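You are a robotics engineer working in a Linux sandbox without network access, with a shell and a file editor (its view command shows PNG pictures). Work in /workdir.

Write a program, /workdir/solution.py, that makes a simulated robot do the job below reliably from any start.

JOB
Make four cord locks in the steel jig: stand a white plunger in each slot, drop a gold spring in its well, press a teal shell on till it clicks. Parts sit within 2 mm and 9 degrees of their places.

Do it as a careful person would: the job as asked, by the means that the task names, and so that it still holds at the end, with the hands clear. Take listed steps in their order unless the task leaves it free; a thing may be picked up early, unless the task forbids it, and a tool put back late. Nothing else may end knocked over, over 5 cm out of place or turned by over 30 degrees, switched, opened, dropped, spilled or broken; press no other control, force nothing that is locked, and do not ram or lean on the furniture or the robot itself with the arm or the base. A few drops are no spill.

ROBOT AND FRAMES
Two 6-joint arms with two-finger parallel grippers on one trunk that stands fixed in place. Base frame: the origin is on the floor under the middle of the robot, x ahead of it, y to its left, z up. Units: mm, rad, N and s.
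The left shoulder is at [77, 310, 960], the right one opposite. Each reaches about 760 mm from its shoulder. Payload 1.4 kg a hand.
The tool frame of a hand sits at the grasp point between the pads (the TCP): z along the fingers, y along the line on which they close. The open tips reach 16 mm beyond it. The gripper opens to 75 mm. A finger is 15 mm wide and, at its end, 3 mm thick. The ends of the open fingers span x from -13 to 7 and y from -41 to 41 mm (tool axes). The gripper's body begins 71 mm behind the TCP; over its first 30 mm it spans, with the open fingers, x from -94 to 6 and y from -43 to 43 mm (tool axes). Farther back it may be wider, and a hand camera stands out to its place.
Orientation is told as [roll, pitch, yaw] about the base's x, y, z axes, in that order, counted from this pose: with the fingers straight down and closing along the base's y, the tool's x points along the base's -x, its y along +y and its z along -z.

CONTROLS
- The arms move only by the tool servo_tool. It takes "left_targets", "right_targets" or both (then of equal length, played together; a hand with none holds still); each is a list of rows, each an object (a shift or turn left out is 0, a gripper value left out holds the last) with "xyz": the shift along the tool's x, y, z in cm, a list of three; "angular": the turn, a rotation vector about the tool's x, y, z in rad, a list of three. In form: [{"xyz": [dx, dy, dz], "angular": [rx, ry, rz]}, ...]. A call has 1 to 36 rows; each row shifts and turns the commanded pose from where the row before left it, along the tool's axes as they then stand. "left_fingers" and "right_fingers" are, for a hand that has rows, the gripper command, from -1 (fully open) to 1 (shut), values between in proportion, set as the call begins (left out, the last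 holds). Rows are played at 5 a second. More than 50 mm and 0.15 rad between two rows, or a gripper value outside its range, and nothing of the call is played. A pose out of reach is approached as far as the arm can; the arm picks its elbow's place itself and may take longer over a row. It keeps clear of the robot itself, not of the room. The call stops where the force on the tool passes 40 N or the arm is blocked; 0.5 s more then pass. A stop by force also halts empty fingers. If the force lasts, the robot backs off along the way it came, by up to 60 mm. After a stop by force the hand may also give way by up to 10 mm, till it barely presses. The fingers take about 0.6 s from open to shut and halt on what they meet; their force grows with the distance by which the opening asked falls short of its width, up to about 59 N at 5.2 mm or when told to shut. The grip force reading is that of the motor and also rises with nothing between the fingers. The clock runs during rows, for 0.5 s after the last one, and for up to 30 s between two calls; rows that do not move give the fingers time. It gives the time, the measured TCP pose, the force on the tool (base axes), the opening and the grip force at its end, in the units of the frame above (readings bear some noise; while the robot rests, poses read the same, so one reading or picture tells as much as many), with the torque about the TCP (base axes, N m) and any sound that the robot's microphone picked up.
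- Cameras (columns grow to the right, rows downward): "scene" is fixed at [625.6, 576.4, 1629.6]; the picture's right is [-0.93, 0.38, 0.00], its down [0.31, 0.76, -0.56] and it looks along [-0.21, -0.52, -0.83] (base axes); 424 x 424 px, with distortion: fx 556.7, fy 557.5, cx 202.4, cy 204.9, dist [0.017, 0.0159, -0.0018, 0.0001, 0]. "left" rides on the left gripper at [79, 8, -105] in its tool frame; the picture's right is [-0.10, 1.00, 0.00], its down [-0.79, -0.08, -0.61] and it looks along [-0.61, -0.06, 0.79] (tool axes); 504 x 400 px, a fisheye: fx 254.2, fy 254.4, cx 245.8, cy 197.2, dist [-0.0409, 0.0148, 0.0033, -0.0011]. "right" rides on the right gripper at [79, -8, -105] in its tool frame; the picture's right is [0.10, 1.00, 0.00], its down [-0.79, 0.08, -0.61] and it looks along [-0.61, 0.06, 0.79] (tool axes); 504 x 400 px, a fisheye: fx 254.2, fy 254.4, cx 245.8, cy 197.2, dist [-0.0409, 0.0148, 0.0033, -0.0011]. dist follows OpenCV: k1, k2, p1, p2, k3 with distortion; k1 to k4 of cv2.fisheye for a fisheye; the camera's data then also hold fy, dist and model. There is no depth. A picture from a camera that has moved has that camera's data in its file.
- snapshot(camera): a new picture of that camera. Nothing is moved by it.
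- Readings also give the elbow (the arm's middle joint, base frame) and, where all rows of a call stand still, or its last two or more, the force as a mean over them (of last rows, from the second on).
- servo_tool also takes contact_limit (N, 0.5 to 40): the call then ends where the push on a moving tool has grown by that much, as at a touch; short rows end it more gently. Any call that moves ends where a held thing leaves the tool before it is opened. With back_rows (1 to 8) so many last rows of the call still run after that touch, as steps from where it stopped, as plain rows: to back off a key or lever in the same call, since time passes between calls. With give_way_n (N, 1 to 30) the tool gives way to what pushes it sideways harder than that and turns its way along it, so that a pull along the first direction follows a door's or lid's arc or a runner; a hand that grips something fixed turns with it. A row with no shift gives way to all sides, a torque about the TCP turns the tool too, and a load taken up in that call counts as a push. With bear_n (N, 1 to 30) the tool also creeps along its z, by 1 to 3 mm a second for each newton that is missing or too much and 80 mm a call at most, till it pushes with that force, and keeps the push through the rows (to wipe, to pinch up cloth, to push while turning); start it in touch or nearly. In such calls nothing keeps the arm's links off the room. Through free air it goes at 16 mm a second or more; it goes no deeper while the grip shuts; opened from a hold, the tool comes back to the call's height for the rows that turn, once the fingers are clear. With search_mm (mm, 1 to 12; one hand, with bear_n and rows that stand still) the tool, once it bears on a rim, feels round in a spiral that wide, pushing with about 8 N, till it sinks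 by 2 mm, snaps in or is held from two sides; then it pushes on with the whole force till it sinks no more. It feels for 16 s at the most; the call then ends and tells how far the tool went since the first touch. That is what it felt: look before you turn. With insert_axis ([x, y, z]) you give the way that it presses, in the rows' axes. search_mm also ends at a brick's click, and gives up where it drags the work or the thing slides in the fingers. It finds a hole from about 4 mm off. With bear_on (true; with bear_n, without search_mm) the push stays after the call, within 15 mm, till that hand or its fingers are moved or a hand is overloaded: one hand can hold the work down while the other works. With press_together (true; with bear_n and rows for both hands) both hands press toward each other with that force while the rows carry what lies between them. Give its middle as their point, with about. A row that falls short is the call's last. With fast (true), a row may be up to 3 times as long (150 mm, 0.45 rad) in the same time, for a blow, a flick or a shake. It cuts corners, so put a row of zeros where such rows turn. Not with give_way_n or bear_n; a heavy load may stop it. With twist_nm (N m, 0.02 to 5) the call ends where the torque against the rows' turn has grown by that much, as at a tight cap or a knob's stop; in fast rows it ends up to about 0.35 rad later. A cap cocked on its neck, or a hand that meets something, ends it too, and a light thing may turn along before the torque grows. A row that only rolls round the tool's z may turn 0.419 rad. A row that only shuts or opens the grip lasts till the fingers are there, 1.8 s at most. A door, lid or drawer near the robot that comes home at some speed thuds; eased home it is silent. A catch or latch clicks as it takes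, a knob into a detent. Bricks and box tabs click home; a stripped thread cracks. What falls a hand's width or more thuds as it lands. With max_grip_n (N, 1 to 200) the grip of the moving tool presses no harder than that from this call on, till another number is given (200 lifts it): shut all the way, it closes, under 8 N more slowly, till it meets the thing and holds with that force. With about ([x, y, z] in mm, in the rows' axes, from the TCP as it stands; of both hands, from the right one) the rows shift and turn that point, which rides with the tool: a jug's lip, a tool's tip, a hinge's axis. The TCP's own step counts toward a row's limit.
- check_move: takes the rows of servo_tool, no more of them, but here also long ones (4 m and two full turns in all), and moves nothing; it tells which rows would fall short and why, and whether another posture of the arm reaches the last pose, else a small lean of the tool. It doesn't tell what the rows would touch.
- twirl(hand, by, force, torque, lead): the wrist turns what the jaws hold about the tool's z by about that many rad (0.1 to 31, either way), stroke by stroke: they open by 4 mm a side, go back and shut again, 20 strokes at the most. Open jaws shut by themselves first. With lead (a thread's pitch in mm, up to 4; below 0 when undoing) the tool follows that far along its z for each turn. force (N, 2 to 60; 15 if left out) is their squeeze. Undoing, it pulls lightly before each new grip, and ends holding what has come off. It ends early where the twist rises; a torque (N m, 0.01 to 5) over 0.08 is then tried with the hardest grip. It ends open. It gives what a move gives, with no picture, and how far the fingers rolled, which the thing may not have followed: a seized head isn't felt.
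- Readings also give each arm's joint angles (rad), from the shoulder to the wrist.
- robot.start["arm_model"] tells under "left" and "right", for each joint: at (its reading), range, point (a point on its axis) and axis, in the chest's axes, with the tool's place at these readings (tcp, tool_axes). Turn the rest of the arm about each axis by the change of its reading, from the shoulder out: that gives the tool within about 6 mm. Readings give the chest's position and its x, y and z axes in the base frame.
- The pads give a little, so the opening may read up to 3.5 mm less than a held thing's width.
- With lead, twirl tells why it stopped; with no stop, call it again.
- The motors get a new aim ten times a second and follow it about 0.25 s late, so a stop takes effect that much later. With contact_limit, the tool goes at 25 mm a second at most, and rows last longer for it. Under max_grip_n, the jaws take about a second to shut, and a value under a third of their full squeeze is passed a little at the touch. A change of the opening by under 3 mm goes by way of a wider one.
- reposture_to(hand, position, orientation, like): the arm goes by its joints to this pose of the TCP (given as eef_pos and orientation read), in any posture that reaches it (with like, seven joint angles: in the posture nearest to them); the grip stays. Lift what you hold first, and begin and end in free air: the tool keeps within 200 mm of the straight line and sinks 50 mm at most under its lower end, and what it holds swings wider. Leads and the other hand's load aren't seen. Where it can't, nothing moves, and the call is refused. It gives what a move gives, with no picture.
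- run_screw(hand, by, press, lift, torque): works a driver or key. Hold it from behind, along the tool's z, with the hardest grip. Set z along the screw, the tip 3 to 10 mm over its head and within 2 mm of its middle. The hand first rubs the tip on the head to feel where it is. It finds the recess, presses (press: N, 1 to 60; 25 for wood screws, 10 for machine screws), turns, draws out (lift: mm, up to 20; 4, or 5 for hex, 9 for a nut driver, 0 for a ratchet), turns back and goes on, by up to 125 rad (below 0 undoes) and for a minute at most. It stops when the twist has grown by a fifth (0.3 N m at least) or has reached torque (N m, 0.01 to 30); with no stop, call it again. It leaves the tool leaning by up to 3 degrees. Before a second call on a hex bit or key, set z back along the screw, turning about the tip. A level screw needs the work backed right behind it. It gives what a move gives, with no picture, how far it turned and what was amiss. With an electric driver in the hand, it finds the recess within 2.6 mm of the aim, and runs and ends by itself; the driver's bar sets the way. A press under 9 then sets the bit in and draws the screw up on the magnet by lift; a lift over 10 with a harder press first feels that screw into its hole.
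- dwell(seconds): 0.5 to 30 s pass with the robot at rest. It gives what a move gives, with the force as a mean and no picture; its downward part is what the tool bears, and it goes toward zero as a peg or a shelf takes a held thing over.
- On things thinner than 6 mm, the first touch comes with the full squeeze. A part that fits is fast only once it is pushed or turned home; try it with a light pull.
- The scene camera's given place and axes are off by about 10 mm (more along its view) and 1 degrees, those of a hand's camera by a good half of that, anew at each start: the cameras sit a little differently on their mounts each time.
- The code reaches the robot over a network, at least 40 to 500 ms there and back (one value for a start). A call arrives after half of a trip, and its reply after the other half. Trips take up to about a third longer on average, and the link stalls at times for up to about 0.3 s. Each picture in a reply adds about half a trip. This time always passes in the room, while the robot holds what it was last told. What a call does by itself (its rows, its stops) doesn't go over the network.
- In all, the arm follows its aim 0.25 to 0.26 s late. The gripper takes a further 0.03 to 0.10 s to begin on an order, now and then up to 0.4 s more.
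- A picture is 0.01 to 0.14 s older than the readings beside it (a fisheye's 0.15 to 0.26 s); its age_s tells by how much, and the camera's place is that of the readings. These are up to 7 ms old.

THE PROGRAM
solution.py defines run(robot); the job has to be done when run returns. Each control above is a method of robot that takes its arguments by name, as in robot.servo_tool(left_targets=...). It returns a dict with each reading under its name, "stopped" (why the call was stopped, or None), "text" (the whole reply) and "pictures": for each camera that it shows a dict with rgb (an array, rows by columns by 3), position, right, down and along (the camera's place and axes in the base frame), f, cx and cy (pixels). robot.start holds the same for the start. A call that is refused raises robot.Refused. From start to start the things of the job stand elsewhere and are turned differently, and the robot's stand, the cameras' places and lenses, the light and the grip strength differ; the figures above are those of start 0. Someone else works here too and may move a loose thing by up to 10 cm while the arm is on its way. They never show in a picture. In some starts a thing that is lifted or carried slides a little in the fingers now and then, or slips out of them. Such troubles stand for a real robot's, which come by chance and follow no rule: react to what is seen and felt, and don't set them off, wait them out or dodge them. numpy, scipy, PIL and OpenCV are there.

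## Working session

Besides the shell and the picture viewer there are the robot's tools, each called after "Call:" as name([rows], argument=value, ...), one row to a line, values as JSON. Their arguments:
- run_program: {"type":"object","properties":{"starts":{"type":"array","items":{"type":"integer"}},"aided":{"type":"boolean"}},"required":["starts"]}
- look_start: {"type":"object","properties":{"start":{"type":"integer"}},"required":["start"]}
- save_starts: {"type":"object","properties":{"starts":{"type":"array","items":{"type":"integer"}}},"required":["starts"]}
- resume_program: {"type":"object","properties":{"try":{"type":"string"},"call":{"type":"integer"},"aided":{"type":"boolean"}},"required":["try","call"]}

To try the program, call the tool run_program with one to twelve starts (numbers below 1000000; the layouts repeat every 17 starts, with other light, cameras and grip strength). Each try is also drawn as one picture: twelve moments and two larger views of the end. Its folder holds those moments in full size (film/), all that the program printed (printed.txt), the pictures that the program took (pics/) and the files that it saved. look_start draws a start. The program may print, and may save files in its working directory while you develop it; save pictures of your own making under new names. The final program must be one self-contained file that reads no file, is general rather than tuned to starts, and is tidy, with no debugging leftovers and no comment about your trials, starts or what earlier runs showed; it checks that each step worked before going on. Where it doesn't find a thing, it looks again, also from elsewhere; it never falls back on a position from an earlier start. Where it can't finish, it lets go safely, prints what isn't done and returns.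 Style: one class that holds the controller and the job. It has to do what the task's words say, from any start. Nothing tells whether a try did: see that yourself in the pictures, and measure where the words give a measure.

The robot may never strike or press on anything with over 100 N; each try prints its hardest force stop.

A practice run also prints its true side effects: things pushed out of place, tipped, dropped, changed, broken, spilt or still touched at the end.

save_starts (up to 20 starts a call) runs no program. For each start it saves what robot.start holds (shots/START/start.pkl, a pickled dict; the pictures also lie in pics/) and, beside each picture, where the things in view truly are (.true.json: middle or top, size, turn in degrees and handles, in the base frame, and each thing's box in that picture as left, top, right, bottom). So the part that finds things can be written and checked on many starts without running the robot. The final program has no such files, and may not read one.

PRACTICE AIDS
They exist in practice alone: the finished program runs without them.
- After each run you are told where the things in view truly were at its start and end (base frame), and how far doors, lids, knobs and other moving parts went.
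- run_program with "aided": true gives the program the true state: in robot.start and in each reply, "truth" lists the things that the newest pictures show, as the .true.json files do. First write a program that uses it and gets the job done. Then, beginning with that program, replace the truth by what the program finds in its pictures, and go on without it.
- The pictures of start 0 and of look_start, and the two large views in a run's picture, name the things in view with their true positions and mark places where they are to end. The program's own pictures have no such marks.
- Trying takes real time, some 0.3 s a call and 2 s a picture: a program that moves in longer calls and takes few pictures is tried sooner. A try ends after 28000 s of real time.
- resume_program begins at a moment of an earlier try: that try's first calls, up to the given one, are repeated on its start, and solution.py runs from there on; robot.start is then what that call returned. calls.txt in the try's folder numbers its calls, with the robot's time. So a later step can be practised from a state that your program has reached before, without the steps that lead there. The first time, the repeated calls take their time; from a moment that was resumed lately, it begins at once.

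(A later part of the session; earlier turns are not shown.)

```bash
cd /workdir && cat src/e_search.py src/e_z_loose.py
```

```text
    # ---------------------------------------------------------------- finding the fixtures

    def search(self, view, name, anywhere):
        """Likely values of a fixture's x, y, yaw and the table's height, the best first."""
        length, width, height, seats = FIXTURES[name]
        eye = (camera := self.camera_at(view.hand, view.posture, self.state))[0]
        level, known = self.state[TABLE_STATE] + height, self.state[FIXTURE_STATE[name]]
        middle, span, cell = (eye[:2], SIGHT, 2.0) if anywhere else (known[:2], 150.0, 1.0)
        steps = np.arange(-span, span + 1, cell)
        ground = np.stack(np.broadcast_arrays(middle[0] + steps, middle[1] + steps[:, None], level), -1)
        pixels = self.project(view, camera, ground)
        shown = self.is_free(view.free, pixels) & (np.linalg.norm(ground - eye, axis=-1) < SIGHT)
        flat = sample(view.image, pixels)
        field = edge_field(flat, 0.8) * shown[..., None]
        busy = cv2.blur(np.linalg.norm(field, axis=-1), (int(10 / cell),) * 2)
        plain = (np.ptp(flat, axis=-1) < 0.4 * flat.max(-1) + 8) & shown
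        sides, ends = outline(length, width, step=length / 12), outline(length, width, step=width / 8)
        points, normals = (np.vstack([sides[k][sides[2][:, 0] == 0], ends[k][ends[2][:, 0] != 0]]) for k in (0, 2))
        marks = np.vstack([points[:, :2], seats, 0.5 * np.add(seats[:-1], seats[1:])]) @ [1, 1j]
        facing, count = (normals[:, :2] @ [1, 1j]) ** 2, len(points)

        def scores(trials, blur):
            layers = np.dstack([cv2.GaussianBlur(field, (0, 0), blur / cell) * (1 + blur / 3), busy, shown])
            spin = np.exp(1j * trials[:, 2:3])
            spots = (trials[:, :1] + 1j * trials[:, 1:2] + marks * spin * trials[:, 3:] + span * (1 + 1j)) / cell
            values = sample(layers.astype(np.float32), np.stack([spots.real, spots.imag], -1))
            edge = ((values[:, :count, 0] - 1j * values[:, :count, 1]) * facing * spin ** 2).real
            texture = values[:, count:count + 4, 2].mean(1) - values[:, count + 4:, 2].mean(1)
            return np.minimum(edge, 0.8).sum(1) / (values[:, :count, 3].sum(1) + 0.2 * count) + 0.4 * texture

        random, guesses = np.random.default_rng(0), []
        if anywhere:
            inside = (cv2.blur(np.float32(plain), (13, 13)) > 0.6) & (cv2.blur(busy, (25, 25)) > 0.1)
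            centres = (ground[..., :2] - middle)[::2, ::2][inside[::2, ::2]]
            batches = [np.c_[centres, np.tile([yaw, 1.0], (len(centres), 1))] for yaw in np.arange(0, np.pi, 0.07)]
        else:
            batches = [random.normal([0, 0, known[2], 1], [10, 10, 0.05, 0.025], (4000, 4))]
        if not len(batches[0]):
            return []
        trials, score = np.vstack(batches), np.concatenate([scores(batch, 3.0) for batch in batches])
        for _ in range(4):
            best = trials[np.argmax(score)]
            score[np.linalg.norm(trials[:, :2] - best[:2], axis=1) < (25 if anywhere else 5)] = -1
            for blur in (2.5, 1.8, 1.2, 0.8):
                nearby = random.normal(best, blur * np.array([1, 1, 0.012, 0.012]), (600, 4))
                value = scores(nearby, blur)
                best = nearby[np.argsort(value)[-5:]].mean(0)
            centre = eye + (np.r_[middle + best[:2], level] - eye) / best[3]
            guesses.append((value.max(), np.r_[centre[:2], best[2], centre[2] - height]))
        return [guess for value, guess in sorted(guesses, key=lambda item: -item[0]) if value > (0.6 if anywhere else 0.4)]

    def stocked(self, view, name, index, state):
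        """Whether a holder's pocket shows its part; None where the pocket is not in view."""
        length, width, height, depth = PARTS[name]
        seat, camera = np.r_[FIXTURES[name][3][index], 0.0], self.camera_on(view, name, state)
        body = np.mgrid[-0.35:0.36:0.1, -0.3:0.31:0.3, 0.5:1.01:0.25].reshape(3, -1).T * [length, width, height - depth]
        pixels = self.project(view, camera, seat + body)
        if not self.is_free(view.free, pixels).all():
            return None
        plate = sample(view.image, self.project(view, camera, seat + outline(length + 12, width + 16)[0]))
        return np.mean(part_colour(name, sample(view.image, pixels), np.median(plate, 0))) > 0.15

    def discover(self, view, name, anywhere=True, needed=0.7):
        """Look for a fixture all over a picture or about its last place, with no trust in that place."""
        index = FIXTURE_STATE[name]
        for guess in self.search(view, name, anywhere):
            before = self.state.copy(), self.spread.copy()
            guess[2] += np.pi * np.round((self.yaw(name) - guess[2]) / np.pi)  # its seats keep their numbers
            state = self.state.copy()
            state[np.r_[index, TABLE_STATE]] = guess
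            if name != "jig":
                stock = [self.stocked(view, name, pocket, state) for pocket in self.stock[name]]
                if stock.count(True) < 0.6 * len(stock):
                    continue
            self.spread[index] = self.spread[:, index] = 0
            self.state[index] = guess[:3]
            self.loosen(name, 40.0, 0.3)
            if self.accept(self.fit(view, name, guess, followed=False), needed):
                self.found.add(name)
                return True
            self.state, self.spread = before
        return False

    def track(self, view, name, needed):
        """Measure a known fixture where it is expected; the first in a picture is also sought close by."""
        fit = partial(self.fit, view, name, followed=name in view.followed)
        fits = [fit(None)]
        if not view.matched and fits[0][0] < 0.85:
            fits += map(fit, self.search(view, name, anywhere=False))
        if self.accept(max(fits, key=lambda result: result[0]), needed):
            view.matched.add(name)

    def measure(self, view, target=None):
        """Measure the known fixtures in a picture, and seek the others.

        A target that matches poorly is taken to be nearby if it matches there clearly; else the poor match will do.
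        """
        self.drift(view)
        shown = {name: self.visible_edges(view, name, self.camera_on(view, name, self.state)).nearness.sum()
                 for name in self.found}
        names = sorted((name for name in shown if shown[name] > (4 if name == target else 16)),
                       key=lambda name: (name != target, -shown[name]))
        for name in names:
            self.track(view, name, 0.8)
        for name in names:
            if view.matched and name not in view.matched:
                self.track(view, name, 0.8)
        if target in set(names) - view.matched:
            if self.discover(view, target, anywhere=False, needed=0.95):
                view.matched.add(target)
            else:
                self.track(view, target, 0.5 if view.matched else 0.6)
        view.matched |= {name for name in FIXTURES if name not in self.found and self.discover(view, name)}
        view.state = self.state.copy()
        return view

    def snap(self, hand):
        return self.make_view(hand, self.robot.snapshot(camera=hand)["pictures"][hand])

    def look(self, hand, target=None):
        return self.measure(self.snap(hand), target)

    # ---------------------------------------------------------------- the table

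    def solids(self):
        """The fixtures and the parts that stand in them, each as a frame and two corners of a box."""
        return [(self.fixture_pose(name), corners) for name, size in FIXTURES.items()
                for corners in [(BOX - UP) * size[:3]] + [corners for _, corners in self.standing(name)]]

    def cast(self, eye, rays):
        """How far rays go, and what they meet: 0 the table, 1 the side of a known thing, 2 its top."""
        depth, face = (self.state[TABLE_STATE] - eye[..., 2]) / np.minimum(rays[..., 2], -0.01), 0
        for (centre, axes), corners in self.solids():
            low, high = ((corner - (eye - centre) @ axes) / (rays @ axes + 1e-9) for corner in corners)
            enter, leave = np.minimum(low, high).max(-1), np.maximum(low, high).min(-1)
            meets = (enter > 0) & (enter < np.minimum(leave, depth))
            depth, face = np.where(meets, enter, depth), np.where(meets, 1 + (enter == high[..., 2]), face)
        return depth, face

    def level(self, points):
        """Height of the table or the known thing under these points."""
        return 2000 - self.cast(points * [1, 1, 0] + 2000 * UP, -UP)[0]

    def gaps(self, points):
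        """How far points lie beside each fixture."""
        poses = [self.fixture_pose(name) for name in FIXTURES]
        return np.array([np.linalg.norm(np.maximum(np.abs((points - centre) @ axes)[..., :2] - np.divide(size[:2], 2), 0), axis=-1)
                         for (centre, axes), size in zip(poses, FIXTURES.values())])

    def nearest_fixture(self, point):
        return list(FIXTURES)[np.argmin(self.gaps(point))]

    def balance(self, view, camera):
        """A picture's depths, the faces that it shows, its colours with the fixtures grey, and the table's colour."""
        rays = self.rays(view, camera, np.moveaxis(np.indices(view.free.shape)[::-1], 0, -1))
        depth, faces = self.cast(camera[0], rays)
        image, fixture, near = cv2.GaussianBlur(view.image, (0, 0), 0.7), faces > 0, (view.free > 0) & (rays[..., 2] < -0.3)
        if (fixture & near).sum() > 300:
            grey = np.median(image[fixture & near], 0) + 1
            image = np.float32(image * grey.mean() / grey)
        around = near & ~fixture & (cv2.dilate(np.uint8(fixture), np.ones((41, 41))) > 0)
        return depth, faces, image, np.median(image[around if around.sum() > 1000 else near], 0)

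    def chart_clutter(self):
        """Map how high other things may stand: up to where the pictures show bare table behind them."""
        ground = np.moveaxis(np.mgrid[2:CHART:5, 2 - CHART:CHART:5, 0:1][..., 0], 0, -1) + self.state[TABLE_STATE] * UP
        points = ground + np.arange(0, CLUTTER, 10.0)[:, None, None, None] * UP
        gaps = self.gaps(ground).min(0)
        bare, count = 0.02 * (gaps < 45), 0.02
        for view in self.overviews:
            camera = self.camera_at(view.hand, view.posture, self.state)
            depth, faces, image, table = self.balance(view, camera)
            tint, usual = (colour - colour.mean(-1, keepdims=True) for colour in (image, table))
            wood = (unit(tint) @ unit(usual) > 0.94) & (tint @ usual / (image.mean(-1) + 20) > 0.4 * usual @ usual / (table.mean() + 20))
            shown = view.free * ~ndimage.binary_dilation(faces, iterations=3) * np.minimum(1, 250 / depth) ** 3
            values = sample(np.float32(np.dstack([wood * shown, shown])), self.project(view, camera, points))
            bare, count = bare + values[..., 0], count + values[..., 1]
        heights = ndimage.grey_opening(10 * np.cumprod(bare / count < 0.4, 0).sum(0) * (gaps > 9), 2)
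        self.clutter = cv2.dilate(np.kron(heights, np.ones((5, 5))).astype(np.float32), np.ones((7, 7)))

    def chart_relief(self):
        """Map the heights of the table, the fixtures and the parts in them, one cell a millimetre."""
        self.relief = np.full_like(self.clutter, self.state[TABLE_STATE])
        for (centre, axes), corners in self.solids():
            cells = (centre + np.array(list(product(*corners.T))) @ axes.T)[:, 1::-1] + [CHART, 0]
            cv2.fillConvexPoly(self.relief, cv2.convexHull(np.int32(np.round(8 * cells))), centre[2] + corners[1, 2], shift=3)

    @staticmethod
    def charted(chart, points):
        cells = np.clip(np.round(points[..., :2] + [0, CHART]).astype(int), 0, np.subtract(chart.shape, 1))
        return chart[cells[..., 0], cells[..., 1]]

    def overlap(self, pose, opening):
        """How far the gripper has to rise to clear the table, the fixtures and the parts in them."""
        points = pose[0] + gripper_shape(opening) @ pose[1].T
        return max(0.0, 0.4 + (self.charted(self.relief, points) - points[:, 2]).max())

    def free_spots(self):
        """Points among the fixtures where the table is bare."""
        ground = np.mgrid[:CHART:10, -CHART:CHART:10, 0:1].reshape(3, -1).T + self.state[TABLE_STATE] * UP
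        gaps = self.gaps(ground).min(0)
        near = ground[gaps < 30, :2]
        among = Delaunay(near).find_simplex(ground[:, :2]) >= 0
        return ground[among & (gaps > 28) & (gaps < 110) & (self.charted(cv2.dilate(self.clutter, np.ones((51, 51))), ground) == 0)]

    # ---------------------------------------------------------------- finding loose parts

    def evidence(self, view, name, place):
        """Layers of a picture: how like the part a pixel is, whether it counts, its depth, tone and edge direction."""
        anchor = self.nearest_fixture(place)
        camera = compose(self.fixture_pose(anchor), self.camera_on(view, anchor, view.state))
        depth, faces, image, table = self.balance(view, camera)
        tones, (red, green, blue), counts = np.log(image + 20), np.moveaxis(image, -1, 0), view.free.copy()

        def usual(layer, size):
            low, span = layer.min(), np.ptp(layer) + 1e-6
            return low + cv2.medianBlur(np.uint8((layer - low) / span * 255 + 0.5), size) * span / 255

        if name == "shell":
            like = (np.minimum(green, 1.2 * blue) - red) / (green + 25) / 0.2 - 0.4
        elif name == "spring":
            yellow = image @ unit(np.cross([1, 1, 1], table)) / (green + 60) * (red > 0.9 * green)
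            like = (yellow - np.maximum(usual(yellow, 21), -0.005)) / 0.04 - 0.15
        else:
            seams = cv2.morphologyEx(np.uint8(faces), cv2.MORPH_GRADIENT, np.ones((5, 5))) > 0
            white, counts = tones.min(-1), counts * ~seams
            nearest = (ndimage.distance_transform_edt((faces != face) | (counts == 0), None, False, True) for face in range(3))
            lighter = white - np.choose(faces, [usual(white[tuple(index)], 61) for index in nearest])
            like = np.minimum(lighter / 0.25 - 0.2, (0.6 - np.ptp(tones, axis=-1)) / 0.2)
        for fixture in ("jig", name):
            for kind, corners in self.standing(fixture):
                if kind == name:
                    self.fill_hull(counts, view, relative(camera, self.fixture_pose(fixture)), list(product(*corners.T)))
        layers = np.dstack([np.clip(like, 0, 1), counts, depth, tones.mean(-1), edge_field(view.image, 0.8)])
        return SimpleNamespace(view=view, camera=camera, layers=np.float32(layers))

    def read_layers(self, sight, layers, points):
        """The layers at points in the room, with no count for points that a fixture hides, and their pixels."""
        pixels = self.project(sight.view, sight.camera, points)
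        values = sample(layers, pixels)
        values[..., 1] *= np.clip((values[..., 2] - np.linalg.norm(points - sight.camera[0], axis=-1) + 4) / 3, 0, 1)
        return values, pixels @ [1, 1j]

    def resemblance(self, sights, name, trials):
        """How well the pictures show a part for each of these trials."""
        ring, tangents, rounding, flat, marks = part_shape(name)
        axes, scores, weights = Rotation.from_euler("ZXY", trials[:, 3:]).as_matrix(), 0.0, 0.0
        for sight in sights:
            toward = unit(sight.camera[0] - trials[:, :3])
            if name == "spring":  # being round, it always faces the camera
                axes[..., 0] = unit(np.cross(toward, axes[..., 2]))
                axes[..., 1] = np.cross(axes[..., 2], axes[..., 0])
            eye = np.einsum("ni,nij->nj", toward, axes)
            normals = np.cross(eye[:, None] * np.copysign(1, eye[:, None, 1:2]), tangents)
            lengths, normals = np.linalg.norm(normals, axis=-1) + 0.1, unit(normals)
            rim = ring + flat * np.tanh(6 * normals) + rounding * normals
            local = np.hstack([0.5 * rim, rim - 1.2 * normals, rim, rim + 1.6 * normals,
                               np.tile(marks[:, 1:].reshape(-1, 3), (len(trials), 1, 1))])
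            values, pixels = self.read_layers(sight, sight.layers, trials[:, None, :3] + local @ axes.transpose(0, 2, 1))
            core, inner, edge, outer, spots = np.split(values, len(ring) * np.arange(1, 5), 1)
            across = np.exp(2j * np.angle(np.subtract(*np.split(pixels, len(ring) * np.arange(1, 5), 1)[1::2])))
            straight = edge[..., 4] * across.real + edge[..., 5] * across.imag
            weight = lengths / lengths.sum(1, keepdims=True) * np.minimum(inner[..., 1], edge[..., 1])
            score = 0.4 * core[..., 0] + 0.6 * inner[..., 0] - 0.7 * outer[..., 0] * outer[..., 1] + EDGE_TRUST[name] * straight
            spots = spots.reshape(len(trials), len(marks), 5, 6)
            darker = np.tanh((np.sort(spots[:, :, 1:, 3])[..., 2] - spots[:, :, 0, 3]) / 0.35)
            facing = np.clip((eye @ marks[:, 0].T - 0.2) / 0.4, 0, 1) * spots[:, :, 0, 1]
            scores = scores + (weight * score).sum(1) + 0.25 * (facing * (darker - 0.4)).sum(1)
            weights = weights + 0.3 + 0.7 * weight.sum(1)
        return scores / weights

    def refine(self, sights, name, trials, free, rounds=7, keep=8):
        """Improve the best of these trials by ever smaller random steps; its score, and the trial."""
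        random = np.random.default_rng(0)
        for size in 0.72 ** np.arange(rounds + 1):
            scores = self.resemblance(sights, name, trials) - 0.12 * np.sin(2 * trials[:, 4]) ** 2
            best = trials[np.argsort(-scores)[:keep]]
            steps = random.normal(0, size * np.array(free), (30 * keep, 6)) * (random.random((30 * keep, 6)) < 0.7)
            trials = np.vstack([best, np.resize(best, steps.shape) + steps])
        return scores.max(), best[0]

    def candidates(self, sights, name, middle, radius):
        """Points about a place, clear of the clutter, where the pictures agree on something like the part."""
        steps = np.arange(-radius, radius + 1, 2.0)
        ground = np.stack(np.broadcast_arrays(middle[0] + steps, middle[1] + steps[:, None], 0.0), -1)
        points = ground + (self.level(ground) + np.array([2.0, 6.0, 11.0, 16.0])[:, None, None])[..., None] * UP
        total, count = 0.0, 0.5
        for sight in sights:
            like, counts, depth = np.moveaxis(sight.layers[..., :3], -1, 0)
            if name == "plunger":
                like = (like + np.linalg.norm(sight.layers[..., 4:], axis=-1)) / 2
            blob = cv2.GaussianBlur(like * counts, (0, 0), PARTS[name][0] / 6 + 1)
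            values = self.read_layers(sight, np.dstack([blob, counts, depth]), points)[0]
            total, count = total + np.sqrt(values[..., 0]) * values[..., 1], count + values[..., 1]
        score, points, found = (total / count * (self.charted(self.clutter, ground) == 0)).ravel(), points.reshape(-1, 3), []
        while len(found) < 14 and score.max() > 0.2:
            found.append(points[np.argmax(score)])
            score[np.linalg.norm((points - found[-1])[:, :2], axis=1) < 4 + PARTS[name][0] / 3] = 0
        return found

    def locate(self, sights, name, seeds):
        """The score and the trial of the likeliest loose part about these points."""
        def possible(fit):
            centre, axes = trial_pose(fit[1])
            return centre[2] - extent(name, axes[2]) > self.state[TABLE_STATE] - 6 and not self.charted(self.clutter, centre)

        random, fits = np.random.default_rng(0), []
        for seed in seeds:
            trials = np.c_[random.normal(seed, 1 + PARTS[name][0] / 12, (1500, 3)), random.uniform(-np.pi, np.pi, (1500, 3))]
            standing, cocked, lying = np.split(trials, 3)
            standing[:, 4:], cocked[:, 4], lying[:, 4] = 0.0, 0.0, np.pi / 2
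            lying[:, 2] = self.level(lying[:, :3]) + PARTS[name][1] / 2
            fits += [self.refine(sights, name, some, [2, 2, 2, 0.2, 0.05, 0.25], 2, 5) for some in (standing, cocked, lying)]
        fits = [self.refine(sights, name, trial + flip[None], [1.5, 1.5, 1.5, 0.15, 0.15, 0.25])
                for _, trial in sorted(filter(possible, fits), key=lambda fit: -fit[0])[:4] for flip in FLIPS]
        return max(filter(possible, fits), key=lambda fit: fit[0], default=(0.0, None))

    def settle(self, name, trial):
        """Correct a trial by what is known of how a part comes to rest."""
        trial = trial.copy()
        if name == "spring":
            axis = trial_pose(trial)[1][:, 2]
            trial[3:] = heading_of(np.copysign(1, axis[2]) * axis), 0.0, np.arccos(abs(axis[2]))
        square = np.round(trial[4:] / (np.pi / 2))
        rested = np.r_[trial[:4], square * np.pi / 2]
        if square[0] % 2:
            rested[5] = trial[5]
        rested[2] = self.level(trial[:3]) + extent(name, trial_pose(rested)[1][2])
        return rested if np.all(np.abs(rested - trial)[[2, 4, 5]] < [7.5 if square[0] % 2 == 0 else 5.0, 0.45, 0.45]) else trial

    def homes(self, name, slots):
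        """The empty pockets and slots for a part, each with the trial of a part that stands there."""
        places = [("jig", slot, SEATED[name]) for slot in slots]
        places += [(name, pocket, -PARTS[name][3]) for pocket in range(4) if pocket not in self.stock[name]]
        return [(fixture, index, self.standing_trial(name, fixture, index, foot)) for fixture, index, foot in places]

    def standing_trial(self, name, fixture, index, foot):
        return np.r_[self.seat(fixture, index, foot + PARTS[name][2] / 2), self.yaw(fixture), 0.0, 0.0]
```

```bash
cd /workdir && cat src/f_motion.py src/g_plan.py
```

```text
    # ---------------------------------------------------------------- motion

    def play(self, hand, poses, opening=None, rest=1, **options):
        """Lead a hand through read poses, then let it rest."""
        arm, rows = self.arms[hand], []
        for before, after in zip([arm.command] + poses, poses):
            shift, axes = relative(after, before)
            rows.append({"xyz": (shift / 10).tolist(), "angular": turn_of(axes).tolist()})
        options[hand + "_targets"] = rows + [{"xyz": [0.0, 0.0, 0.0]}] * rest
        if opening is not None:
            options[hand + "_fingers"] = float(np.clip(1 - 2 * opening / MAX_OPENING, -1, 1))
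        self.reading = self.robot.servo_tool(**options)
        arm.command = poses[-1] if poses else arm.command
        if self.reading["stopped"] or distance(arm.command, self.read_pose(hand)) > 35:
            arm.command = self.read_pose(hand)
        if arm.held and opening is None and self.reading[hand + "_opening"] < 1.0:
            self.stray, arm.held = self.foot(hand), None
            raise Setback(f"a part slipped out of the {hand} hand")
        if self.reading["stopped"] and poses:
            raise Setback(f"the {hand} arm was stopped: {self.reading['stopped']}")

    def route(self, hand, goal, step=40.0):
        """Read poses from the last command to a goal: straight if near, else by the joints; a long way ends slowly."""
        arm, start = self.arms[hand], self.arms[hand].command
        first, last = self.solve(hand, start)[0], self.solve(hand, goal)[0]
        swing, shift = turn_of(start[1].T @ goal[1]), goal[0] - start[0]
        parts = np.linspace(0, 1, 2 + int(distance(start, goal) / min(step / 6, 2.5)))
        poses = [(start[0] + shift * part, start[1] @ turn(swing * part)) for part in parts]
        if np.abs(last - first).max() > 0.3 and (np.linalg.norm(shift[:2]) > 30 or np.linalg.norm(swing) > 0.3):
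            for k in range(1, len(parts) - 1):
                position, axes = self.chain(arm, first + (last - first) * parts[k])[0]
                poses[k] = np.r_[position[:2], poses[k][0][2]], axes
        bends = np.abs(np.diff([self.solve(hand, pose)[0] for pose in poses], axis=0)).max(1)
        effort = np.cumsum([max(np.linalg.norm(a[0] - b[0]) / step, np.linalg.norm(turn_of(a[1].T @ b[1])) / 0.11, bend / 0.13)
                            for a, b, bend in zip(poses, poses[1:], bends)])
        marks = np.linspace(0, effort[-1], int(effort[-1]) + 2)[1:]
        if distance(start, goal) > 25 and step > 10:
            marks = np.r_[marks[:-1], effort[-1] - np.array([0.4, 0.12, 0.0]) * marks[0]]
        return [poses[1 + min(np.searchsorted(effort, mark), len(effort) - 1)] for mark in marks]

    def go(self, hand, true, step=40.0, rest=2, **options):
        """Move to a true pose."""
        goal = self.read_for(hand, true)
        if self.solve(hand, goal)[1] < -0.03:
            raise Setback(f"a pose is out of the {hand} arm's reach")
        poses = self.route(hand, goal, step)
        while len(poses) > 32:
            self.play(hand, poses[:24], rest=0)
            poses = poses[24:]
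        self.play(hand, poses, rest=rest, **options)

    def shift(self, hand, vector, step=5.0, **options):
        """Shift a hand's command along a straight line."""
        position, axes = self.arms[hand].command
        count = int(np.linalg.norm(vector) / step) + 1
        self.play(hand, [(position + vector * k / count, axes) for k in range(1, count + 1)], **options)

    def steer(self, hand, true):
        """Shift the command by what the tool lacks of a true pose."""
        if self.push(hand) > 12:
            raise Setback(f"something is in the {hand} hand's way")
        goal = self.read_for(hand, true)
        position = self.arms[hand].command[0] + goal[0] - self.read_pose(hand)[0]
        self.play(hand, self.route(hand, (position, goal[1]), 5.0), rest=0)

    def lower(self, hand, true):
        """Sink to a true pose in short steps. The wrist takes out the sideways miss, as it sticks less than the arm."""
        arm = self.arms[hand]
        for _ in range(10):
            miss = np.clip(true[0] - self.true_pose(hand)[0], -2.5, 2.5)
            if miss[2] > -0.6 or self.push(hand) > 6:
                return
            _, axes, points = self.chain(arm, self.solve(hand, arm.command)[0])
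            slopes = np.cross(axes[3:5], arm.command[0] - points[3:5])
            bends = 0.8 * np.linalg.solve(slopes.T[:2], miss[:2])
            position = arm.command[0] + bends @ slopes + miss[2] * UP
            self.play(hand, [(position, turn(bends @ axes[3:5]) @ arm.command[1])], rest=0)

    def approach(self, hand, target, observe):
        """Come down onto a pose that moves with what is observed on the way."""
        self.steer(hand, raised(target(), 11.0))
        self.lower(hand, raised(target(), 5.0))
        observe()
        self.lower(hand, target())

    def study(self, hand, name):
        """Look at a fixture, and once more after a rest if the picture does not match."""
        if name not in (view := self.look(hand, name)).matched:
            self.play(hand, [], rest=5)
            view = self.look(hand, name)
        return view

    def watch(self, hand, name):
        if name not in self.study(hand, name).matched:
            raise Setback(f"the {name} fixture is not where it was")

    def overhead(self, hand, true):
        """The pose at travelling height over a true pose, drawn in as far as the reach requires."""
        position = np.r_[true[0][:2], self.state[TABLE_STATE] + TRAVEL]
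        inward = unit((self.arms[hand].upright[0] - position) * [1, 1, 0])
        for _ in range(30):
            angles, margin = self.solve(hand, self.read_for(hand, (position, true[1])))
            if angles[2] > ELBOW.travel and margin > -0.02:
                break
            position = position + 3 * inward
        return position, true[1]

    def rise(self, hand):
        """Leave a fixture upward."""
        if self.true_pose(hand)[0][2] < self.state[TABLE_STATE] + TRAVEL - 15:
            self.shift(hand, 25 * UP, step=13.0, rest=0)
            self.go(hand, self.overhead(hand, self.true_pose(hand)), rest=0)

    def park(self, hand):
        home = np.array([260.0, 460.0 * SIDE[hand], 980.0]), tool_axes(0.0)
        if distance(home, self.true_pose(hand)) > 80:
            self.rise(hand)
            self.go(hand, home, rest=0)

    def make_room(self, hand):
        for other in HANDS:
            if other != hand:
                self.park(other)

    # ---------------------------------------------------------------- planning

    def yaw(self, name):
        return self.state[FIXTURE_STATE[name]][2]

    def pose_of(self, part):
        """A part's middle and axes; one in a pocket goes with its holder."""
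        if part.pocket is None:
            return trial_pose(part.trial)
        return trial_pose(self.standing_trial(part.name, part.name, part.pocket, -PARTS[part.name][3]))

    def strain(self, hand, pose, opening):
        """How awkward a true pose is; infinite where it is out of reach or a known thing is in the way."""
        if self.solve(hand, pose)[1] < -0.45 or self.overlap(pose, opening) > 1:
            return np.inf
        read, points = self.read_for(hand, pose), pose[0] + gripper_shape(opening) @ pose[1].T
        (angles, margin), heights = self.solve(hand, read), points[:, 2] - self.state[TABLE_STATE]
        margin = min(margin, self.solve(hand, raised(read, 30.0))[1])
        if margin < 0 or np.any((points + read[0] - pose[0])[:, 0] < np.where(heights < TRUNK.step, TRUNK.low, TRUNK.high)):
            return np.inf
        cluttered = np.any(self.charted(self.clutter, points) > heights + 1)
        return 2 * max(0.0, 0.1 - margin) + 2 * max(0.0, ELBOW.good - angles[2]) ** 2 + 0.02 * abs(angles[5]) + 10 * cluttered

    def stance(self, name, hand, endwise, tilt, slot):
        """The cost and the heading, told from the jig's yaw, of the best way to hold a part in a slot."""
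        point, opening = self.seat("jig", slot, RELEASE[name] + GRIP_HEIGHT[name][endwise]), PARTS[name][not endwise] + 4
        turns = np.arange(8) * np.pi / 4 if name == "spring" else np.array([0.0, np.pi]) + endwise * np.pi / 2
        return min((self.strain(hand, grip_pose(point, self.yaw("jig") + angle, tilt), opening), angle) for angle in turns)

    def grips(self, name, pose, leeways=LEEWAYS[:1]):
        """The ways to take a part with this pose, each with its cost and the tilt that would stand the part upright."""
        (centre, axes), height, grips = pose, PARTS[name][2], []
        sides = [turn(angle * UP)[:, 1] for angle in np.arange(0, 2 * np.pi, np.pi / (4 if name == "spring" else 2))]
        for closing, (room, shift), tilt in product(sides + [UP, -UP], leeways, TILTS):
            if abs(axes[2] @ closing) > 0.4:
                continue
            heading, span = heading_of(axes @ closing) - np.pi / 2, PARTS[name][np.argmax(np.abs(closing))]
            ahead, own = turn(heading * UP)[:, 0], axes
            if name == "spring" and ahead @ axes[:, 2] < -0.7:  # either end may be its head
                own = axes * [1, -1, -1]
            lean = 0.0 if closing[2] else np.arctan2(ahead @ own[:, 2], own[2, 2])
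            endwise = name != "spring" and bool(abs(closing[0]) > 0.9)
            level = centre[2] + extent(name, axes[2]) - height + GRIP_HEIGHT[name][endwise]
            tool = grip_pose(np.r_[(centre + (10 - height / 2) * own[:, 2] + shift * ahead)[:2], level], heading, tilt)
            lift = self.overlap(tool, span + room)
            tool = raised(tool, lift)
            edge = np.linspace([-6, 0, TIP], [7, 0, TIP], 14) @ tool[1].T + tool[0] - centre
            edge = edge[edge[:, 2] < edge[:, 2].min() + 1.5]
            if lift > 0.5 and edge[:, 2].min() > -1.2 or np.abs(edge @ ahead).min() > 0.6 * extent(name, ahead @ axes) + 0.3:
                continue
            cost = 2 * (tilt - TILT.easy) ** 2 + 0.3 * endwise + abs(closing[2]) + 0.1 * (leeways[0][0] - room + abs(shift))
            grips += [SimpleNamespace(
                hand=hand, endwise=endwise, tilt=tilt, upright=tilt + lean, span=span, opening=span + room, low=lift > 0.5,
                direct=axes[2, 2] > 0.9999 and tilt >= TILT.easy and not shift,
                hold=relative((centre, own), tool), pose=relative(tool, pose),
                cost=cost + self.strain(hand, tool, span + room) + self.random.uniform(0, 0.3 * self.setbacks))
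                for hand in HANDS]
        return [grip for grip in grips if grip.cost < np.inf]

    def erecting(self, name, pose):
        """The cost of gripping a lying part so that it can be stood upright, even if it lies a little askew."""
        heads = [pose[1][:, 2], -pose[1][:, 2]][:1 + (name == "spring")]
        return min(max(self.strain(hand, grip_pose(np.r_[pose[0][:2], self.state[TABLE_STATE] + 7.5], heading_of(head) + skew,
                                                   TILT.least), PARTS[name][0] + 11) for skew in (-0.12, 0.12))
                   for hand in HANDS for head in heads)

    def detour(self, name, grips, onward):
        """The cost, the grip and the tool's pose of a good way to set a part on the table, for gripping it anew.

        The part is stood upright where that can be done; else it is laid so that the next grip can do so.
        """
        spots, found = self.free_spots(), []
        ways = [(grip, tilt, (tool_axes(0.0, tilt) @ grip.hold[1])[2, 2]) for grip in grips
                for tilt in {grip.tilt, np.clip(grip.upright, TILT.least, TILT.most)}]
        for some, rate in (([way for way in ways if way[2] > 0.995], onward),
                           ([way for way in ways if abs(way[2]) < 0.5], partial(self.erecting, name))):
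            costs, rated = np.array([grip.cost + 3 * min(abs(up), 1 - up) for grip, _, up in some]), 0
            for attempt in range(3000 if some and len(spots) else 0):
                index = np.argmin(costs + self.random.exponential(0.3 + attempt / 500, len(costs)) * 10)
                (grip, tilt, _), spot = some[index], self.random.choice(spots)
                tool_turn = tool_axes(self.random.uniform(-np.pi, np.pi), tilt)
                offset, axes = compose((0.0, tool_turn), grip.hold)
                centre = spot + extent(name, axes[2]) * UP
                tool = raised((centre - offset, tool_turn), min(5.0, self.overlap((centre - offset, tool_turn), grip.opening)))
                cost = costs[index] + self.strain(grip.hand, tool, grip.opening)
                rated += cost < np.inf
                if cost < np.inf and (cost := cost + rate((centre, axes))) < np.inf:
                    found.append((cost, grip, tool))
                if len(found) >= 12 or rated >= 250:
                    break
            if found:
                break
        return min(found, key=lambda way: way[0], default=(np.inf, None, None))

    def plan(self, parts, slots):
        """The part to take next and its grip; then its slot and the heading there, or else a pose on the table.

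        Parts are paired with slots so that the remaining pairs stay feasible. A stray part comes first.
        """
        name, stance = parts[0].name, cache(partial(self.stance, parts[0].name))

        def direct(grips, slot):
            ways = [(grip, *stance(grip.hand, grip.endwise, grip.tilt, slot)) for grip in grips if grip.direct]
            return min(((grip.cost + cost, grip, angle) for grip, cost, angle in ways),
                       key=lambda way: way[0], default=(np.inf, None, None))

        def onward(pose):
            return direct(self.grips(name, (pose[0], turn(heading_of(pose[1][:, 0]) * UP))), slot)[0]

        self.chart_relief()
        grips = [self.grips(name, self.pose_of(part), LEEWAYS if part.pocket is None else LEEWAYS[:1])
                 for part in parts[:len(slots)]]
        ways = [{slot: direct(some, slot) for slot in slots} for some in grips]
        order = min(permutations(slots, len(ways)),
                    key=lambda order: sum(min(way[slot][0], 3.0) ** 2 for way, slot in zip(ways, order)))
        hardest = np.argsort([-way[slot][0] for way, slot in zip(ways, order)])
        for index in [0] if parts[0].pocket is None else hardest:
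            cost, grip, angle = ways[index][slot := order[index]]
            if cost > REGRIP and (other := self.detour(name, grips[index], onward))[0] + REGRIP < cost:
                return parts[index], other[1], None, other[2]
            if cost < np.inf:
                return parts[index], grip, slot, angle
        raise Impasse(f"no way is found to bring a {name} to the jig")
```

```bash
cd /workdir && cat src/h_steps.py
```

```text
    # ---------------------------------------------------------------- steps

    def survey(self):
        """Place the cameras relative to the fingers, and find all fixtures from several places."""
        starts = {hand: self.make_view(hand, self.robot.start["pictures"][hand]) for hand in HANDS}
        for hand in HANDS:
            self.make_room(hand)
            views = [starts[hand]]
            for x, y, z, heading in LOOKOUTS:
                self.go(hand, (np.array([x, y * SIDE[hand], z]), tool_axes(heading * SIDE[hand], TILT.easy)), opening=12.0)
                views.append(self.snap(hand))
            if not self.calibrate_fingers(views[:2]) and not self.calibrate_fingers(views[2:]):
                raise Setback(f"the {hand} camera does not show the fingers")
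            for view in views:
                self.mask_gripper(view)
                self.overviews.append(self.measure(view))
        for hand in HANDS[::-1]:
            self.seek(hand, set(FIXTURES))
        if missing := set(FIXTURES) - self.found:
            raise Setback(f"fixtures not found: {', '.join(sorted(missing))}")
        self.chart_clutter()

    def seek(self, hand, names):
        """Look over the table from further places, until these fixtures are found."""
        for x, y, z, heading in MORE_LOOKOUTS:
            if names <= self.found:
                return
            self.make_room(hand)
            self.go(hand, (np.array([x, y * SIDE[hand], z]), tool_axes(heading * SIDE[hand], 0.26)))
            self.overviews.append(self.look(hand))

    def travel(self, hand, true, opening=None):
        """Bring a hand over a pose, with the other one out of the way."""
        self.make_room(hand)
        self.rise(hand)
        self.go(hand, self.overhead(hand, true), opening=opening)

    def arrive(self, hand, name, target, opening=None):
        """Travel to over a pose at a fixture; find the fixture anew if it is not there any more."""
        for _ in range(2):
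            self.travel(hand, target(), opening)
            if name in (view := self.study(hand, name)).matched:
                return
            self.found.discard(name)
            if not self.discover(view, name):
                self.seek(hand, {name})
            self.found.add(name)
        raise Setback(f"the {name} fixture is not where it was")

    def follow(self, hand, part):
        """Look at a loose part, and correct its place."""
        sight = self.evidence(self.look(hand), part.name, part.trial[:3])
        score, trial = self.refine([sight], part.name, part.trial[None], [3.0, 3.0, 0.0, 0.0, 0.0, 0.0])
        if score < 0.6 * LIKENESS[part.name]:
            raise Setback(f"the {part.name} is not where it was")
        part.trial = trial

    def pick(self, part, grip):
        """Take a part out of its pocket, or from where it has come to rest."""
        hand, name, loose = grip.hand, part.name, part.pocket is None
        observe = partial(self.look, hand) if loose else partial(self.watch, hand, name)

        def target(over=0.0):
            return raised(compose(self.pose_of(part), grip.pose), over)

        if loose:
            self.travel(hand, target(), grip.opening)
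            self.follow(hand, part)
            self.go(hand, target(28.0))
            self.follow(hand, part)
        else:
            self.arrive(hand, name, target, grip.opening)
            self.go(hand, target(20.0))
            observe()
        self.approach(hand, partial(target, 3.0 * grip.low), observe)
        if np.linalg.norm(target(3.0 * grip.low)[0] - self.true_pose(hand)[0]) > 4.0:
            raise Setback(f"the {hand} hand does not get to a {name}")
        if grip.low:
            self.touch_down(hand)
        self.play(hand, [], opening=grip.span + 2.5)
        for _ in range(3):
            self.play(hand, [], opening=0.0, rest=3)
            if not self.reading["stopped"]:
                break
        self.loosen(name, 0.5, 0.005)
        observe()
        position, axes = self.true_pose(hand)
        self.stray = self.pose_of(part)[0]
        if not loose:
            self.stock[name].remove(part.pocket)
        if not max(1.0, grip.span - 3.5) < self.reading[hand + "_opening"] < grip.span + 1.5:
            raise Setback(f"the fingers closed to {self.reading[hand + '_opening']} mm on a {name}")
        tilt = np.arctan2(-axes[2, 0], -axes[2, 2])
        own = tool_axes(0.0, tilt).T @ tool_axes(0.0, grip.tilt) @ grip.hold[1]
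        foot = axes.T @ (self.stray - position) * [1, 0, 1] - (PARTS[name][2] / 2 - 0.3) * own[:, 2]
        self.stray, self.arms[hand].held = None, SimpleNamespace(name=name, grip=grip, tilt=tilt, pose=(foot, own))
        self.shift(hand, 15 * UP)
        self.loosen(name, 0.7, 0.007)
        self.look(hand, None if loose else name)

    def foot(self, hand):
        """Where the held part's foot is."""
        return compose(self.true_pose(hand), self.arms[hand].held.pose)[0]

    def let_go(self, hand):
        """Open the fingers a little, and draw them off upward."""
        if self.arms[hand].held:
            self.stray, self.arms[hand].held = self.foot(hand), None
        self.play(hand, [], opening=self.reading[hand + "_opening"] + 9, rest=3)
        self.shift(hand, 22 * UP)

    def set_down(self, hand, pose):
        """Set the held part on the table."""
        self.travel(hand, pose)
        self.look(hand)
        self.go(hand, raised(pose, 25.0))
        self.steer(hand, raised(pose, 6.0))
        self.touch_down(hand)
        self.let_go(hand)

    def fit_part(self, hand, slot, angle):
        """Bring the held part to a slot of the jig, and fit it there."""
        held = self.arms[hand].held
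        name, start = held.name, ENTRY[held.name]

        def target(height, offset=(0.0, 0.0)):
            heading = self.yaw("jig") + angle
            axes = tool_axes(heading, held.tilt)
            return self.seat("jig", slot, height) + turn(heading * UP) @ np.r_[offset, 0] - axes @ held.pose[0], axes

        def sunk():
            return self.foot(hand)[2] - self.seat("jig", slot)[2]

        self.arrive(hand, "jig", partial(target, start))
        self.go(hand, target(start + 20))
        for offset in PECKS:
            self.watch(hand, "jig")
            self.approach(hand, partial(target, start, offset), partial(self.watch, hand, "jig"))
            done = getattr(self, "fit_" + name)(hand, sunk)
            self.loosen("jig", 0.2, 0.002)
            if done and (name != "spring" or np.linalg.norm((self.foot(hand) - self.seat("jig", slot))[:2]) < 4.0):
                break
            self.shift(hand, (start + 14 - sunk() + self.lead(hand)) * UP)
        else:
            raise Impasse(f"a {name} does not go in at slot {slot + 1}")
        self.let_go(hand)
        if name in SEEN:
            seated = self.standing_trial(name, "jig", slot, SEATED[name])
            sight = self.evidence(self.look(hand, "jig"), name, seated[:3])
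            score, trial = self.refine([sight], name, seated[None], [0.8, 0.8, 0.4, 0.03, 0.08, 0.03])
            if score < SEEN[name] or np.linalg.norm((trial - seated)[:2]) > 3.2:
                raise Setback(f"no {name} is seen at slot {slot + 1}")
        self.stray = None
        self.stages[slot] += 1

    def tamp(self, slot):
        """With the fingertips, press home a shell that has fallen onto its plunger; true at a click."""
        self.chart_relief()
        ways = product(HANDS, (False, True), [tilt for tilt in TILTS if tilt >= TILT.easy])
        _, angle, hand, tilt = min((cost + tilt, angle, hand, tilt) for hand, endwise, tilt in ways
                                   for cost, angle in [self.stance("shell", hand, endwise, tilt, slot)])

        def target(over):
            axes = tool_axes(self.yaw("jig") + angle, tilt)
            return self.seat("jig", slot, PARTS["shell"][2] + over) - axes @ [6.0, 0.0, TIP], axes

        self.arrive(hand, "jig", partial(target, 0.0), opening=2.0)
        self.go(hand, target(28.0))
        self.watch(hand, "jig")
        self.approach(hand, partial(target, 8.0), partial(self.watch, hand, "jig"))
        clicked = self.press(hand, 26.0, 18.0)
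        self.shift(hand, (10 + self.lead(hand)) * UP)
        self.loosen("jig", 0.5, 0.005)
        return clicked

    def lead(self, hand):
        """How far the command lies under the tool."""
        return (self.read_pose(hand)[0] - self.arms[hand].command[0])[2]

    def push(self, hand):
        return self.reading[hand + "_contact_force"][2]

    def press(self, hand, way, force):
        """Lower the command by this way at most, until the tool pushes with this force; true at a click."""
        while way > 0 and self.push(hand) < force and self.lead(hand) < force + 2:
            self.shift(hand, -min(way, 2.0) * UP, rest=0)
            way -= 2.0
            if self.reading.get("heard"):
                return True
        return False

    def wiggle(self, hand, sink, radius):
        """Lower the command along a narrow helix."""
        position, axes = self.arms[hand].command
        parts = np.arange(1, 9) / 8
        circle = np.c_[np.cos(4 * np.pi * parts), np.sin(4 * np.pi * parts), 0 * parts] * radius * (parts < 1)[:, None]
        self.play(hand, [(position + offset - sink * part * UP, axes) for part, offset in zip(parts, circle)])

    def relax(self, hand):
        """Take the push off the tool."""
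        self.shift(hand, max(0.0, self.lead(hand) - 1.5) * UP)

    def touch_down(self, hand):
        """Lower the tool until it, or what it holds, rests lightly on what lies under it."""
        self.press(hand, 18.0, 4.0)
        if self.push(hand) < 4.0 and self.lead(hand) < 6.0:
            raise Setback(f"the {hand} hand feels nothing under it")
        self.relax(hand)

    def fit_plunger(self, hand, sunk):
        """Lower a plunger into its slot until it stands on the bottom."""
        self.press(hand, 16.0, 5.0)
        for radius in (1.2, 2.2):
            if sunk() > SEATED["plunger"] + 1.2:
                self.wiggle(hand, 0.5, radius)
                self.press(hand, 8.0, 6.0)
        self.relax(hand)
        self.watch(hand, "jig")
        return sunk() < SEATED["plunger"] + 2.5

    def fit_spring(self, hand, sunk):
        """Lower a spring into the plunger's well, from where it drops the rest of the way."""
        depth = RELEASE["spring"]
        self.press(hand, sunk() - depth + 4.0 - self.lead(hand), 4.0)
        if sunk() > depth:
            self.wiggle(hand, 1.0, 1.5)
            self.press(hand, sunk() - depth + 4.0 - self.lead(hand), 4.0)
        self.watch(hand, "jig")
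        return sunk() < depth

    def fit_shell(self, hand, sunk):
        """Slide a shell over plunger and spring, and press until it clicks."""
        clicked = self.press(hand, 30.0, 8.0) or sunk() < 7.0 and self.press(hand, 14.0, 20.0)
        self.relax(hand)
        return clicked

    # ---------------------------------------------------------------- stray parts

    def outlook(self, hand, place, side):
        """The cost and the pose for looking at a place, this far round from the arm's own direction."""
        heading = heading_of(place - self.arms[hand].upright[0]) + side
        over, ways = np.r_[place[:2], self.state[TABLE_STATE] + 100], []
        for back, tilt in product((15, 60, 110, -25), (TILT.easy, 0.35, 0.53)):
            pose = over - back * turn(heading * UP)[:, 0], tool_axes(heading, tilt)
            ways.append((self.strain(hand, pose, MAX_OPENING) + abs(back - 15) / 100 + tilt, pose))
        return min(ways, key=lambda way: way[0])

    def inspect(self, name, slots, place, radius):
        """Look at a place from several sides; the score and the trial of the likeliest part there."""
        self.chart_relief()
        ways = {hand: [self.outlook(hand, place, side) for side in (-1.5, -0.5, 0.5, 1.5)] for hand in HANDS}
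        hand, views = min(HANDS, key=lambda hand: sum(min(cost, 3.0) for cost, _ in ways[hand])), []
        for cost, pose in ways[hand]:
            if cost < 3.0:
                self.make_room(hand)
                self.rise(hand)
                self.go(hand, pose, opening=70.0)
                views.append(self.look(hand))
        if len(views) < 2:
            return 0.0, None
        sights = [self.evidence(view, name, place) for view in views]
        seeds = [trial[:3] for _, _, trial in self.homes(name, slots) if np.linalg.norm((trial[:3] - place)[:2]) < radius]
        return self.locate(sights, name, seeds + self.candidates(sights, name, place, radius))

    def find(self, name, slots):
        """The trial of the stray part; it is sought where it was last, then farther and farther from there."""
        ring = [self.stray + 150 * turn(sixth * np.pi / 3 * UP)[:, 0] for sixth in range(6)]
        for place in [self.stray, *ring, *(self.fixture_pose(fixture)[0] for fixture in FIXTURES)]:
            score, trial = self.inspect(name, slots, place, 100.0)
            if score > 0.8 * LIKENESS[name] and np.linalg.norm((trial[:3] - place)[:2]) > 40:
                score, trial = self.inspect(name, slots, trial[:3], 20.0)
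            if score > LIKENESS[name] or score > 0.6 * LIKENESS[name] and self.home_of(name, slots, trial):
                self.stray = trial[:3]
                return trial
        self.stray = None
        raise Setback(f"a {name} is lost")

    def home_of(self, name, slots, trial):
        """The fixture and the pocket or slot in which a found part stands, if any."""
        for fixture, index, home in self.homes(name, slots):
            offset, axes = relative(trial_pose(trial), trial_pose(home))
            if name == "spring":  # too little of it shows over a plunger to tell how it stands
                upright = fixture == "jig" or abs(axes[2, 2]) > 0.9
            else:
                upright = (abs(axes[2, 2]) if fixture == "jig" else axes[2, 2]) > 0.9 and abs(axes[0, 0]) > 0.93
            if upright and np.linalg.norm(offset[:2]) < 3 + PARTS[name][1] / 4 and abs(offset[2]) < 6.0:
                return fixture, index
        return None

    def adopt(self, name, fixture, index):
        """Book the stray part in its pocket or slot; false for a shell that does not go home there."""
        if fixture != "jig":
            self.stock[name].append(index)
        elif name != "shell" or self.tamp(index):
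            self.stages[index] += 1
        else:
            return False
        self.stray = None
        return True

    def free_hands(self):
        """After a setback, set aside what a hand still holds, and draw the hands off."""
        for hand, arm in self.arms.items():
            if arm.held:
                self.rise(hand)
                self.chart_relief()
                pose = self.detour(arm.held.name, [arm.held.grip], lambda pose: 0.0)[2]
                if pose is None:
                    self.press(hand, TRAVEL + 20, 4.0)
                    self.let_go(hand)
                else:
                    self.set_down(hand, pose)
            elif self.true_pose(hand)[0][2] < self.state[TABLE_STATE] + TRAVEL / 2:
                self.let_go(hand)

    # ---------------------------------------------------------------- the job

    def advance(self, name, slots):
        """Fit one more part of a kind, or bring it a step nearer to that."""
        parts = [SimpleNamespace(name=name, pocket=pocket) for pocket in self.stock[name]]
        if self.stray is not None:
            trial = self.find(name, slots)
            if (home := self.home_of(name, slots, trial)) and self.adopt(name, *home):
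                return
            parts.insert(0, SimpleNamespace(name=name, pocket=None, trial=self.settle(name, trial)))
        part, grip, slot, goal = self.plan(parts, slots)
        self.pick(part, grip)
        if slot is None:
            self.set_down(grip.hand, goal)
        else:
            self.fit_part(grip.hand, slot, goal)

    def complete(self, stage, name):
        """Fit a part of this kind at every slot that is ready for it."""
        steps = 0
        while (slots := [slot for slot in range(4) if self.stages[slot] == stage]) and (
                self.stock[name] or self.stray is not None or any(arm.held for arm in self.arms.values())):
            try:
                if self.setbacks:
                    self.free_hands()
                self.advance(name, slots)
            except Setback as setback:
                print(f"Setback: {setback}.")
                self.setbacks += 1
                steps += setback.steps
            else:
                steps += 1
            if self.stages.count(stage) < len(slots):
                steps = self.setbacks = 0
            elif steps >= PATIENCE:
                self.free_hands()
                if self.stray is None and self.stock[name]:
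                    self.stock[name].pop()
                self.stray, steps = None, 0

    def run(self):
        try:
            self.survey()
            for stage, name in enumerate(PARTS):
                self.complete(stage, name)
        except (Setback, self.robot.Refused) as setback:
            print(f"Giving up: {setback}.")
        for step in (self.free_hands, *(partial(self.park, hand) for hand in HANDS)):
            with suppress(Setback, self.robot.Refused):
                step()
        for slot, stage in enumerate(self.stages):
            if stage < len(PARTS):
                print(f"Not done: slot {slot + 1} lacks its {', '.join(list(PARTS)[stage:])}.")
        if min(self.stages) == len(PARTS):
            print("All four cord locks are made.")


def run(robot):
    CordLockJob(robot).run()
```

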